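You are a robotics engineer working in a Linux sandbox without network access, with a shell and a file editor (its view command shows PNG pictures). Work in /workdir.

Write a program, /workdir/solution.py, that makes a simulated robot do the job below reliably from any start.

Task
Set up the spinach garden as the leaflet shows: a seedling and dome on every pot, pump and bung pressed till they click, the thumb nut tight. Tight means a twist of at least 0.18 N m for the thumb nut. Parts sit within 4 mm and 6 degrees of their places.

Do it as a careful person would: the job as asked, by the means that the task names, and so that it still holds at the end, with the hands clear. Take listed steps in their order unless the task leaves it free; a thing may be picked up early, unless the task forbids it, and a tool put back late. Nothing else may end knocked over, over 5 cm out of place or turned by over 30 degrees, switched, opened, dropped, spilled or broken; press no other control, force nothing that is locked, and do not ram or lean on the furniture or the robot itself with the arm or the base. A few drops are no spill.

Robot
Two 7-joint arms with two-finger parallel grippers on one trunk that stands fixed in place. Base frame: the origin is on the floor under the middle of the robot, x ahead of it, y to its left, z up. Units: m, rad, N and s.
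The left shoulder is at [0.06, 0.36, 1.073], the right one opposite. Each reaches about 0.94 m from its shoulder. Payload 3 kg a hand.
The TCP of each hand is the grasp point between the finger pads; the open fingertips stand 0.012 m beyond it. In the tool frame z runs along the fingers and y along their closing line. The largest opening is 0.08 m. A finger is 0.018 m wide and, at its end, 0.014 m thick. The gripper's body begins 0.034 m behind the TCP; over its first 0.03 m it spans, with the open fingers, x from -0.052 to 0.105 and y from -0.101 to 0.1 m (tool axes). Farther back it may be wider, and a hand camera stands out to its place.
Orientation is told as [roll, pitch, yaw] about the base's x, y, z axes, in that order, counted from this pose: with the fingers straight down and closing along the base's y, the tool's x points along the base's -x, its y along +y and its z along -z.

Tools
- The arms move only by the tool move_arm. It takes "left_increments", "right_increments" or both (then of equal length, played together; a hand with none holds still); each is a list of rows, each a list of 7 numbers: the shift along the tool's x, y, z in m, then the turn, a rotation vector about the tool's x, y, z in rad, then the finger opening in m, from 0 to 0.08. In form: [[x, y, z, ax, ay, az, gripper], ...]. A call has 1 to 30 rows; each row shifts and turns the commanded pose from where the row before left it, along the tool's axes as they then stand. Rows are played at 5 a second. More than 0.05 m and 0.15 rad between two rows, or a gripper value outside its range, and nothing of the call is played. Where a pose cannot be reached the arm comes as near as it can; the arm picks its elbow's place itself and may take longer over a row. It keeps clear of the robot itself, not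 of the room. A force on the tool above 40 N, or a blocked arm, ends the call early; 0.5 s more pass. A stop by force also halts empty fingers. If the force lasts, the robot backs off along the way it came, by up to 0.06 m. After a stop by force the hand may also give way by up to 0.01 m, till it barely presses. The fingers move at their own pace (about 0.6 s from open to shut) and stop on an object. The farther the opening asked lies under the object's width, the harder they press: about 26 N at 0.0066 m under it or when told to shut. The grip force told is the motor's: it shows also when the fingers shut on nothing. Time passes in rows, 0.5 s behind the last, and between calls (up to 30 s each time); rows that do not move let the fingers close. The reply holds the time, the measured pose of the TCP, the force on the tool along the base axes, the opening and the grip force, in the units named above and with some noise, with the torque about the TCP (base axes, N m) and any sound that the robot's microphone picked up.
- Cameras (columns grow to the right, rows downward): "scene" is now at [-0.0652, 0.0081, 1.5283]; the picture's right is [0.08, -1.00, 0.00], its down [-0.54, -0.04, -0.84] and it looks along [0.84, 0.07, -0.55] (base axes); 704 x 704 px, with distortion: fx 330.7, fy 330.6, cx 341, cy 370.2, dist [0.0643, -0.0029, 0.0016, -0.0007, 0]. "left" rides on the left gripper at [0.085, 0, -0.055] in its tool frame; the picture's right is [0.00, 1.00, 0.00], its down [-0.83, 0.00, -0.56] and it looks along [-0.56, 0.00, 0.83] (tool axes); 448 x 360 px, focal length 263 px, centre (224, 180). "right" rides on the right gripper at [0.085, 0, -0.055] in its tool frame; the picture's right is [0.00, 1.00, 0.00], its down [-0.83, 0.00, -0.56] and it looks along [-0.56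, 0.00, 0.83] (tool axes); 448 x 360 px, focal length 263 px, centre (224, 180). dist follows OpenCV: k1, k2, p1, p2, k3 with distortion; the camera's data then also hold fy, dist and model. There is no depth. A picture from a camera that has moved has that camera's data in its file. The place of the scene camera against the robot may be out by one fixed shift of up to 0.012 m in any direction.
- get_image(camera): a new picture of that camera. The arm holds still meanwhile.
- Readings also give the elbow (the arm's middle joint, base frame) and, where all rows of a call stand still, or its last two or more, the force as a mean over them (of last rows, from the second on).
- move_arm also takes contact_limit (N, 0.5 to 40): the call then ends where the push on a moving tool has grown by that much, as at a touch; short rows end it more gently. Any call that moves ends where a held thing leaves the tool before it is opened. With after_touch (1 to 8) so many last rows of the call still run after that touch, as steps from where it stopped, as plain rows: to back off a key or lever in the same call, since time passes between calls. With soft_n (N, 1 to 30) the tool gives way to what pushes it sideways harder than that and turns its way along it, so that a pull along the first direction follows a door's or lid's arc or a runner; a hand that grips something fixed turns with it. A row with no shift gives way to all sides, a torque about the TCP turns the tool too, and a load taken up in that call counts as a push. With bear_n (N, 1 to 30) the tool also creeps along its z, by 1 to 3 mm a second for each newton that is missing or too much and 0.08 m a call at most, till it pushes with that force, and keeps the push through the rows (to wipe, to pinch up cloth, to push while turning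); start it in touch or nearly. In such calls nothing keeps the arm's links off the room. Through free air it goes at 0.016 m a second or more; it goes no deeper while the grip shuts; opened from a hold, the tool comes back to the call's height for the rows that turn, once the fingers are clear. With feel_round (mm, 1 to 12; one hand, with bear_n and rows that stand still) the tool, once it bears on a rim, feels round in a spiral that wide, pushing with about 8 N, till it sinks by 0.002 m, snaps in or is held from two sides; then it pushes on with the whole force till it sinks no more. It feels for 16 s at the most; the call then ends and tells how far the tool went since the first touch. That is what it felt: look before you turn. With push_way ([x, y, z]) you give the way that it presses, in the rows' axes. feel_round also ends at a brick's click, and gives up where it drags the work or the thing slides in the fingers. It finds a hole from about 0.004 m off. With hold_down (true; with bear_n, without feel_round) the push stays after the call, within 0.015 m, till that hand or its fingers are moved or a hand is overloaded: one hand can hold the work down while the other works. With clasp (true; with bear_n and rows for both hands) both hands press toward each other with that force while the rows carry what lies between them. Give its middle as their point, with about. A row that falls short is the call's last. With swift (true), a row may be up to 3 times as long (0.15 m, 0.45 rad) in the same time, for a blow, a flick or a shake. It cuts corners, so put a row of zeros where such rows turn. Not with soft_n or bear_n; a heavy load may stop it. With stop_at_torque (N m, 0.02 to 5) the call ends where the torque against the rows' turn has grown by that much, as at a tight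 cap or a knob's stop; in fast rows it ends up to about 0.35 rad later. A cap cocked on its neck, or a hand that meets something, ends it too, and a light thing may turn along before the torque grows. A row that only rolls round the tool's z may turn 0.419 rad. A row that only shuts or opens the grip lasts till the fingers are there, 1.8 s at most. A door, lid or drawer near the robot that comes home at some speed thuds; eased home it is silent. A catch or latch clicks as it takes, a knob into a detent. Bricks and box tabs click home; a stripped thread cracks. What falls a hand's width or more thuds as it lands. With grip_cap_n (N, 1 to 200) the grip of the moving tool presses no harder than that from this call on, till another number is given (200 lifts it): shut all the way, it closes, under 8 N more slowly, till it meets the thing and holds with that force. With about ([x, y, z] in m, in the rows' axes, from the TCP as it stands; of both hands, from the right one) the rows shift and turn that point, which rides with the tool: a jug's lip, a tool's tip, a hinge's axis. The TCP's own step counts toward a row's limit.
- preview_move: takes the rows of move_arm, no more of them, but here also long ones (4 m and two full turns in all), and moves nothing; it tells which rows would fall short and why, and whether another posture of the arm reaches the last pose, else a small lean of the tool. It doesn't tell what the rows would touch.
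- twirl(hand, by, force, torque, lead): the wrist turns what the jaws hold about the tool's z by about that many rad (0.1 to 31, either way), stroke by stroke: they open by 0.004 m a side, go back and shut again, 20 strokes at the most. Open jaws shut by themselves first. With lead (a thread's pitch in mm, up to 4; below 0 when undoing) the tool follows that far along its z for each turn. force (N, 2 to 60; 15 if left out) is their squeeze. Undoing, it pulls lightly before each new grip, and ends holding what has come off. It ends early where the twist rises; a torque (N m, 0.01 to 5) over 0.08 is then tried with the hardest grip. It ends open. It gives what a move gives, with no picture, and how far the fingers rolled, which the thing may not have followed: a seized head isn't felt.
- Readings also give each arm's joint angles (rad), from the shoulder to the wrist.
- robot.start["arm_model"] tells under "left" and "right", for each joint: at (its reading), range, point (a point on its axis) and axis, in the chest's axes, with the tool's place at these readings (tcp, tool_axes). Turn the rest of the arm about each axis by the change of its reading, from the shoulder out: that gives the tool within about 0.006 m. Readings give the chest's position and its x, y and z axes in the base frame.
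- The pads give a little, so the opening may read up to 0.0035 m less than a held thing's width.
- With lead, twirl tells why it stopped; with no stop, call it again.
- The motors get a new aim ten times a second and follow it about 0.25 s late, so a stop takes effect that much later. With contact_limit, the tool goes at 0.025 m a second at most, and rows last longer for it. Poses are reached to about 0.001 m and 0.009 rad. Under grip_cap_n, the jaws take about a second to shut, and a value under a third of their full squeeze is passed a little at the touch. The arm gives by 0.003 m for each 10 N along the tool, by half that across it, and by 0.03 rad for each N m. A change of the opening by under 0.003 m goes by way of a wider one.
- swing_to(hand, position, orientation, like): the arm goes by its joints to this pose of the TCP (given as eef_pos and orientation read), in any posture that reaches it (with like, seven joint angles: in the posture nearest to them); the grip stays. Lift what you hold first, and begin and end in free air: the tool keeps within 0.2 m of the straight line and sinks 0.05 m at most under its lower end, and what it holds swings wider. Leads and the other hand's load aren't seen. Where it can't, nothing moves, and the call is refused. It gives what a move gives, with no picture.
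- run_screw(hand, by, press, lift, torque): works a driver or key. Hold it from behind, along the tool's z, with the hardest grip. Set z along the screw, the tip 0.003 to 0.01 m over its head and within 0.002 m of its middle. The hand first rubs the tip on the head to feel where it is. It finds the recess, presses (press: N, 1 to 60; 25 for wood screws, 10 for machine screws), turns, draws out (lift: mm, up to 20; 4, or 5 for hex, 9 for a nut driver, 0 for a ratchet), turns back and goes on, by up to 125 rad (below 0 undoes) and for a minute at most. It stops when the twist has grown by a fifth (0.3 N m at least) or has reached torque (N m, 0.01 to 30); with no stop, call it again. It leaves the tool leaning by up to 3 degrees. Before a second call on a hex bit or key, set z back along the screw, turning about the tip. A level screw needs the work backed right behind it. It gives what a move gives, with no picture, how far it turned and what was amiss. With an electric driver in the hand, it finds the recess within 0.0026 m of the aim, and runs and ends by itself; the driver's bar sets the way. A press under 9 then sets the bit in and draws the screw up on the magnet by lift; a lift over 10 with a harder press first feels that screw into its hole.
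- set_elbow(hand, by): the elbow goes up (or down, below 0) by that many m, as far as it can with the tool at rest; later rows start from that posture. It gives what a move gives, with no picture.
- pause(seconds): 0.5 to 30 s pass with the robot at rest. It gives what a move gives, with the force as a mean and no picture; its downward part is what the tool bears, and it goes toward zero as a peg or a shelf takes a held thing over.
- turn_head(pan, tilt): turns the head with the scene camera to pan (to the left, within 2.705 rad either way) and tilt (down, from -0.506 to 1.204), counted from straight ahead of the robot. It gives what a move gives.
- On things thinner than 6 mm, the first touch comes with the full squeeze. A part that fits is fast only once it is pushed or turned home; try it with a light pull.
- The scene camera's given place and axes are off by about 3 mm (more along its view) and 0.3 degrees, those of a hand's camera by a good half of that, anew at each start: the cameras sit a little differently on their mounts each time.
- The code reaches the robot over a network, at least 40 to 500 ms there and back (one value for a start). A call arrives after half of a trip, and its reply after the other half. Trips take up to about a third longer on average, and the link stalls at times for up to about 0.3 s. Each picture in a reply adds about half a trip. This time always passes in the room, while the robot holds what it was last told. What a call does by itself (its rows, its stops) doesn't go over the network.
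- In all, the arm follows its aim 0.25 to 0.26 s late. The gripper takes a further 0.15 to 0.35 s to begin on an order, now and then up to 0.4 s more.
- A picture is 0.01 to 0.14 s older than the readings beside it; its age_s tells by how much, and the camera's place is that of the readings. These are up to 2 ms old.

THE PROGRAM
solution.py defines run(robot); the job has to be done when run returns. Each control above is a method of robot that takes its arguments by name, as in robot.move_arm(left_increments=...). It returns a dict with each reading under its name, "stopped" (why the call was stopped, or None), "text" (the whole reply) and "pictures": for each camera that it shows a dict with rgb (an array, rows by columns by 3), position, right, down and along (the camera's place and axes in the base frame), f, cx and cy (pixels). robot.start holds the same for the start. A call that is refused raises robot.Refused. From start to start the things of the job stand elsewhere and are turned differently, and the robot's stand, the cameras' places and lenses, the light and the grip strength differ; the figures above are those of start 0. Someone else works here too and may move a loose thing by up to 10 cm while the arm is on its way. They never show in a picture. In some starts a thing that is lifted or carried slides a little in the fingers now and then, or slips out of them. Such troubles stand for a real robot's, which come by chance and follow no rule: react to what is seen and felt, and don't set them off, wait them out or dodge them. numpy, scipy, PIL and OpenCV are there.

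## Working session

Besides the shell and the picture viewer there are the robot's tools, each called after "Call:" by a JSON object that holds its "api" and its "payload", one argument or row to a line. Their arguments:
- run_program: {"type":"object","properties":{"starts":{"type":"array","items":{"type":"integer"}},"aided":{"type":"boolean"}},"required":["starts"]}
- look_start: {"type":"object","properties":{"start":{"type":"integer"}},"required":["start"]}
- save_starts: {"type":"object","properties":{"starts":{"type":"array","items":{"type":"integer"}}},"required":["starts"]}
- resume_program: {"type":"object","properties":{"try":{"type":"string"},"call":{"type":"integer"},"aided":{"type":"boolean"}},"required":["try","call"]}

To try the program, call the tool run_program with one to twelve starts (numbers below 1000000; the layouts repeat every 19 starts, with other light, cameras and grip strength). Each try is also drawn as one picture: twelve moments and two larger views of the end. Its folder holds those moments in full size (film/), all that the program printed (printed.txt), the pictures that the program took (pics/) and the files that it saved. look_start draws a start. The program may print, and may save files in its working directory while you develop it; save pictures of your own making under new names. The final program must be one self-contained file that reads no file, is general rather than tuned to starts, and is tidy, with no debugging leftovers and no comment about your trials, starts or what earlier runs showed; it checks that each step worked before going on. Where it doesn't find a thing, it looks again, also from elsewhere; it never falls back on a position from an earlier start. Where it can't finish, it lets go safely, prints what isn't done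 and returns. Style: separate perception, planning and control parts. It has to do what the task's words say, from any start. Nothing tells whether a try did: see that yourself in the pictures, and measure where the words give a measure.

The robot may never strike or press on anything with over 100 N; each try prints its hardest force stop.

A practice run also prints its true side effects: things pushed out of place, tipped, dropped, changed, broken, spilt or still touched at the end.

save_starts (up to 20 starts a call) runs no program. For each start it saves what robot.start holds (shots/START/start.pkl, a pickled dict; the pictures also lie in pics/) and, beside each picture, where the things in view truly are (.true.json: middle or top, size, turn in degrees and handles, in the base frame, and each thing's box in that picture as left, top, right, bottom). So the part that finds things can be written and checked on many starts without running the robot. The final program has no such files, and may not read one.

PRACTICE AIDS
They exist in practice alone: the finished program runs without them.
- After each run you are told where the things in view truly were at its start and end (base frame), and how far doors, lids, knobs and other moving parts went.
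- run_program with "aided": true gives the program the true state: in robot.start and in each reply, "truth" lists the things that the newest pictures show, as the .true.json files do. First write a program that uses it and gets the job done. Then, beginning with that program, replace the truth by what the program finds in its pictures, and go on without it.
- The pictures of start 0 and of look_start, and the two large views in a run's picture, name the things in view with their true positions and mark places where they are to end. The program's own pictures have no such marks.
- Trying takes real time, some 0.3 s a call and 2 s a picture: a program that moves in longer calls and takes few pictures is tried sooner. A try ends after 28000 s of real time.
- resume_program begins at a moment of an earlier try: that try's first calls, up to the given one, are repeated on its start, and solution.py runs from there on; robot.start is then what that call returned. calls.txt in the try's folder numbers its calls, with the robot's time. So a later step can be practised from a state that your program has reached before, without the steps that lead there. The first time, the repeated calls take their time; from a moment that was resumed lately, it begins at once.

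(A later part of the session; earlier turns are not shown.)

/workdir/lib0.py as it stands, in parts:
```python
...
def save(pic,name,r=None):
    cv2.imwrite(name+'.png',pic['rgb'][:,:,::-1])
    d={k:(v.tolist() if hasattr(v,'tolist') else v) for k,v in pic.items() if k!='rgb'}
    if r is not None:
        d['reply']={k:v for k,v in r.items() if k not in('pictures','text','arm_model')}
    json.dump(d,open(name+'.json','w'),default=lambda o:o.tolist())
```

View /workdir/tmp/b.png

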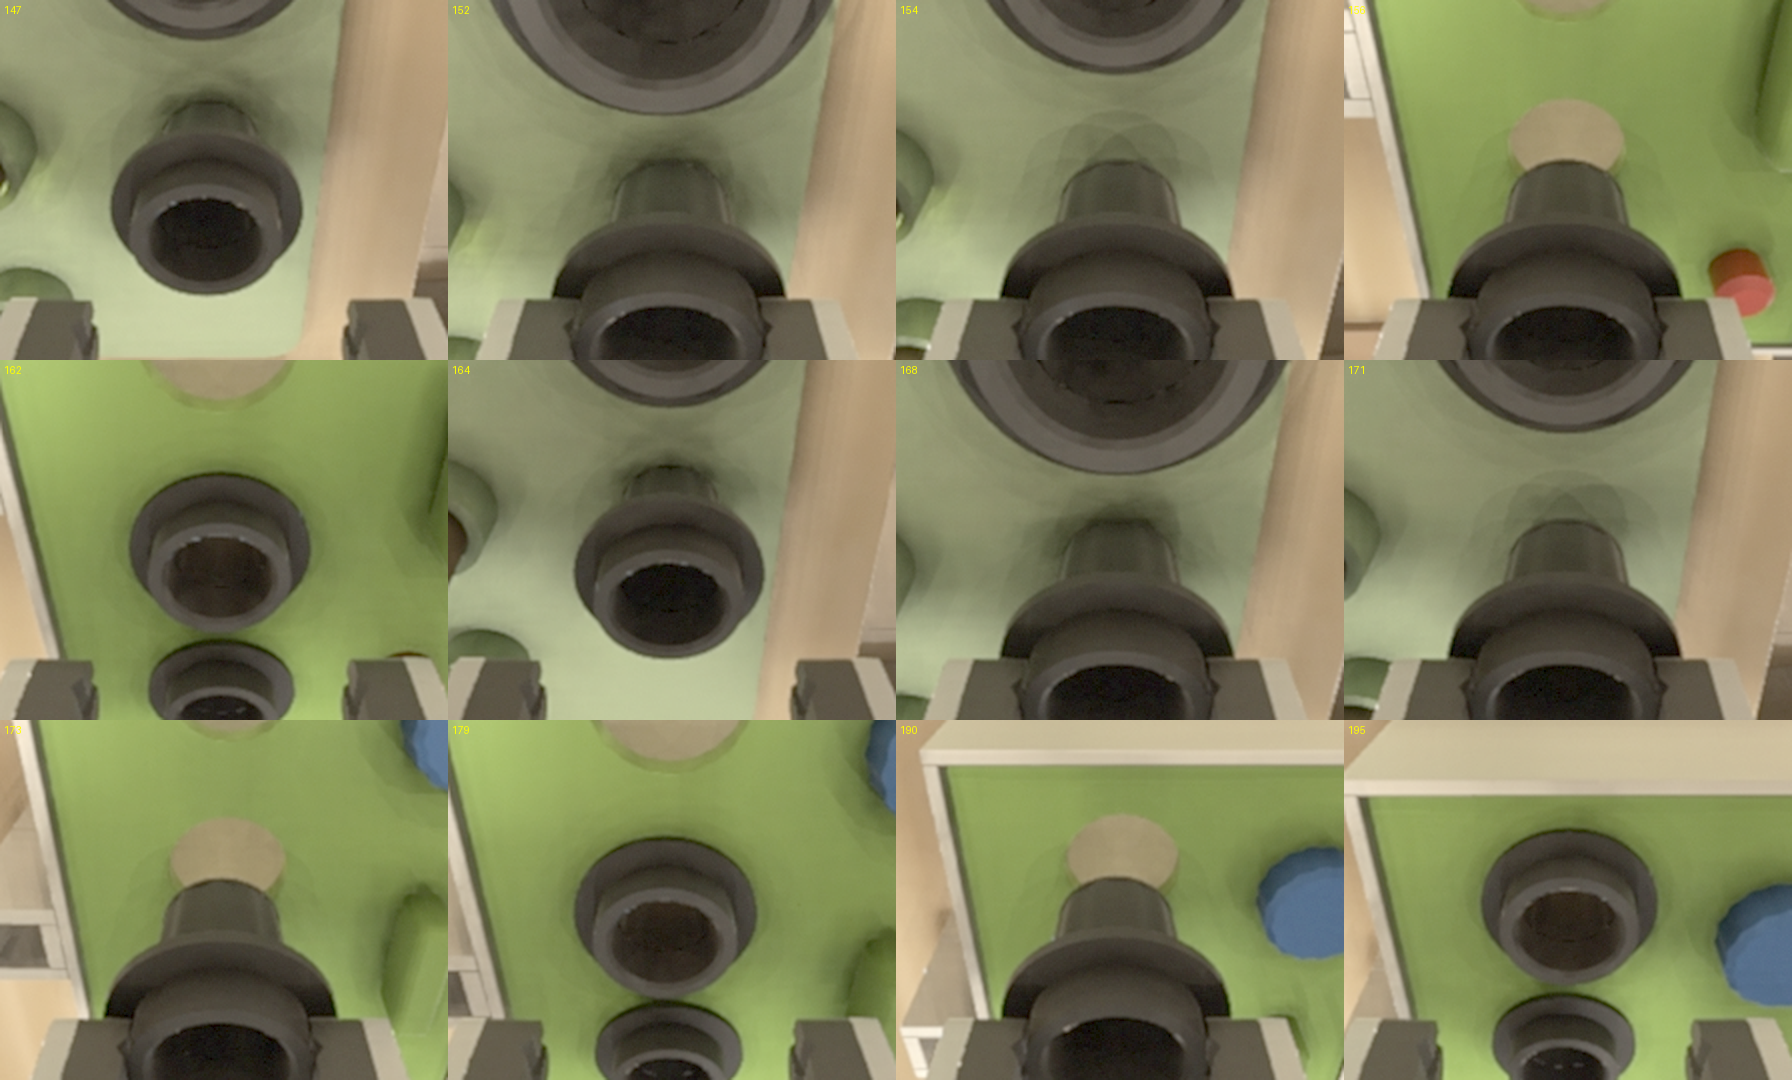

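```bash
cd /workdir; python3 - <<'E'
from PIL import Image, ImageDraw
import glob,os
for n,out,cnt in ((181,'tmp/b.png',24),(185,'tmp/c.png',36)):
    fs=sorted(glob.glob(f'runs/059_start{n}/pics/*.png'))[-cnt:]
    W=Image.new('RGB',(280*6,225*((cnt+5)//6)))
    for i,f in enumerate(fs):
        im=Image.open(f).convert('RGB').resize((280,225),Image.LANCZOS)
        ImageDraw.Draw(im).text((4,4),os.path.basename(f),fill=(255,0,0)); W.paste(im,(280*(i%6),225*(i//6)))
    W.save(out)
E
grep -n "^NUT_TWIST" solution.py; cmp solution.py runs/059_start185/solution.py && echo same
```

```text
same
```

View /workdir/tmp/b.png

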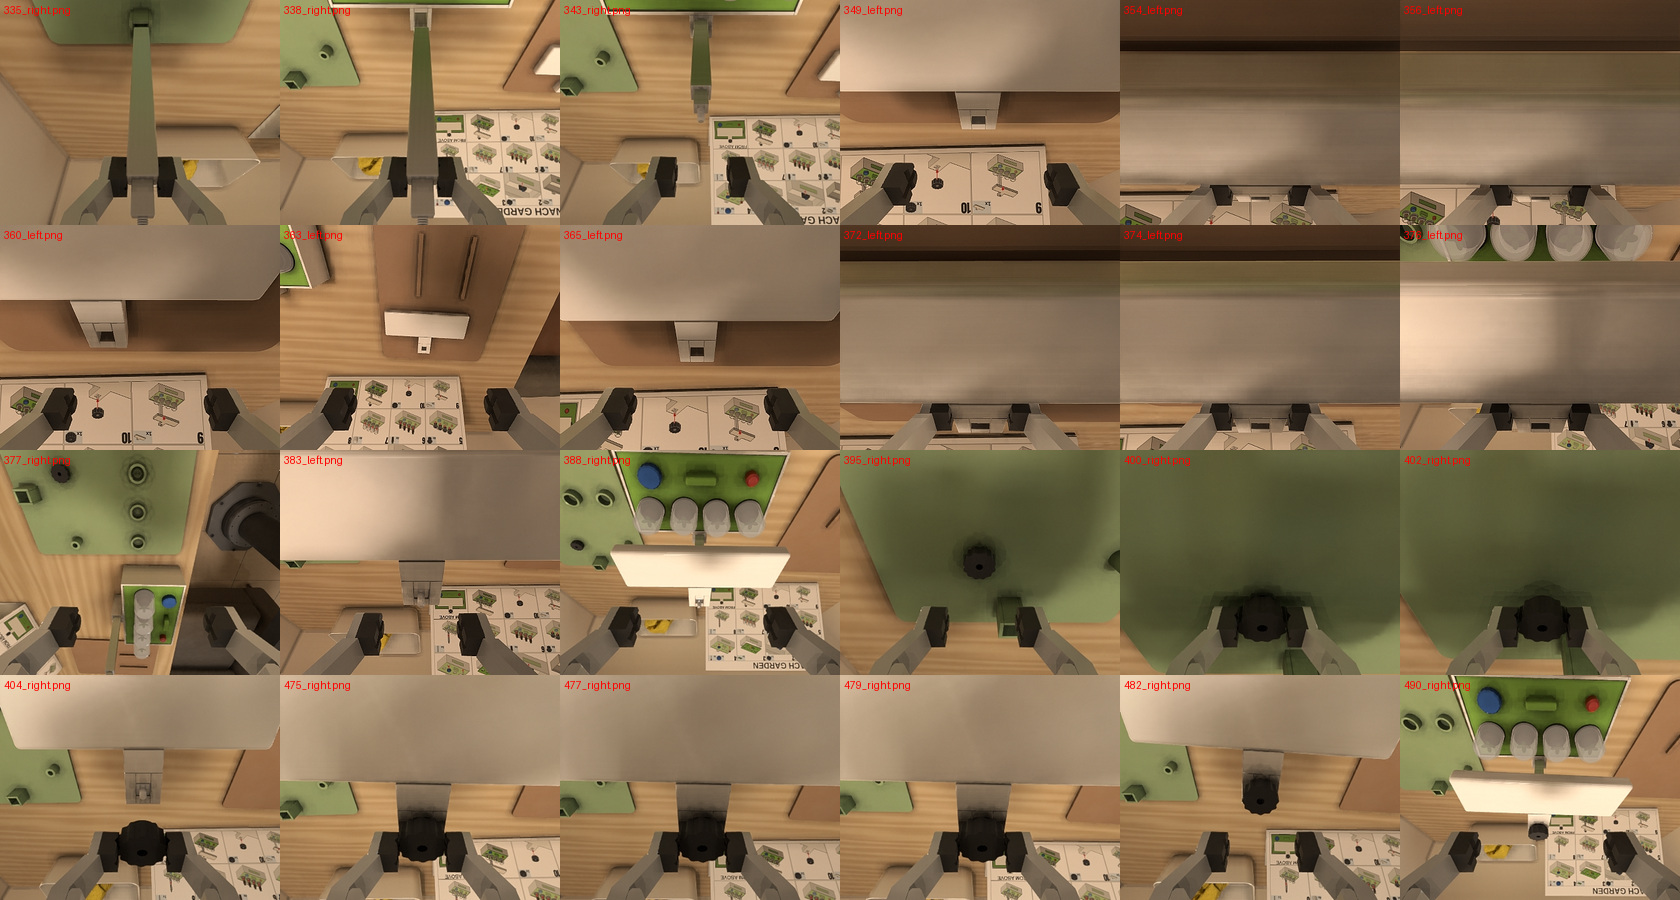

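View /workdir/tmp/c.png

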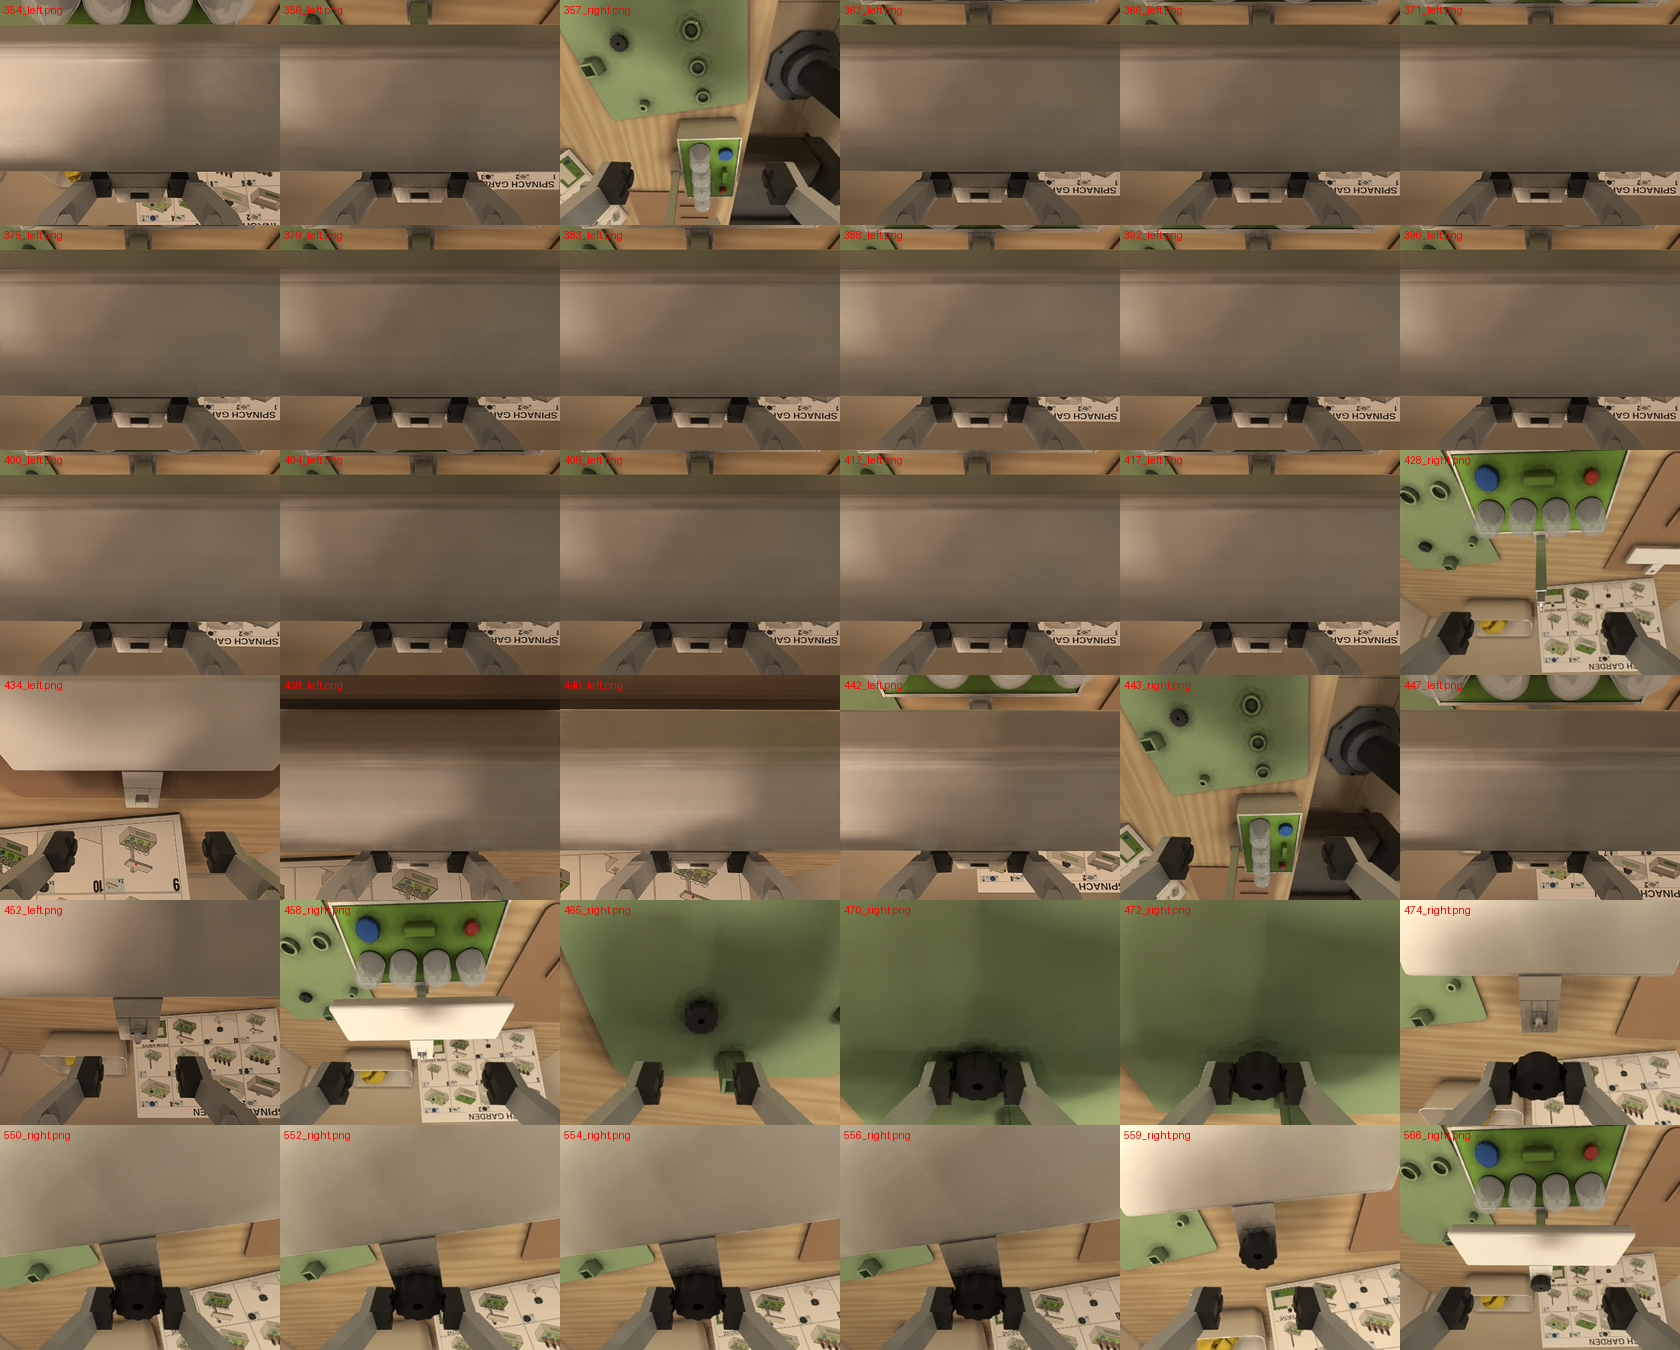

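```bash
cd /workdir; grep -n "NUT_TWIST" solution.py | head -3; grep -n -i -E "open\(|pickle|truth|debug|TODO|start [0-9]|imwrite|\.save\(" solution.py; grep -n "print(" solution.py; grep -n "^import\|^from" solution.py; cmp solution.py keep/final_059.py && echo identical
```

```text
1450:NUT_PITCH, NUT_TWIST = 1 * MM, 0.26
1828:            if (twist := arm.twist) > NUT_TWIST:
1830:                if twist + arm.twist > 2 * NUT_TWIST:
1702:        self.imprint = Imprint(arm.look(), step.shape, self.grip, layout.things(step))
1713:            self.grip, self.imprint, arm.held_width = grip, Imprint(view, self.step.shape, grip), arm.width
1953:                print(f"Mishap with the {step.name}: {trouble}.")
1977:            print(f"The {step.name} no longer shows in its place.")
2020:        print(f"Stopped{' at the ' + job.step.name if job.step else ''}: {trouble}.")
2021:        print("Not done:", ", ".join(step.name for step in job.undone()) or "the last check")
2023:        print("The garden is set up.")
8:import contextlib
9:import copy
10:import functools
11:import itertools
12:import re
14:import cv2
15:import numpy as np
16:from scipy import ndimage
17:from scipy.spatial.transform import Rotation
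identical
```

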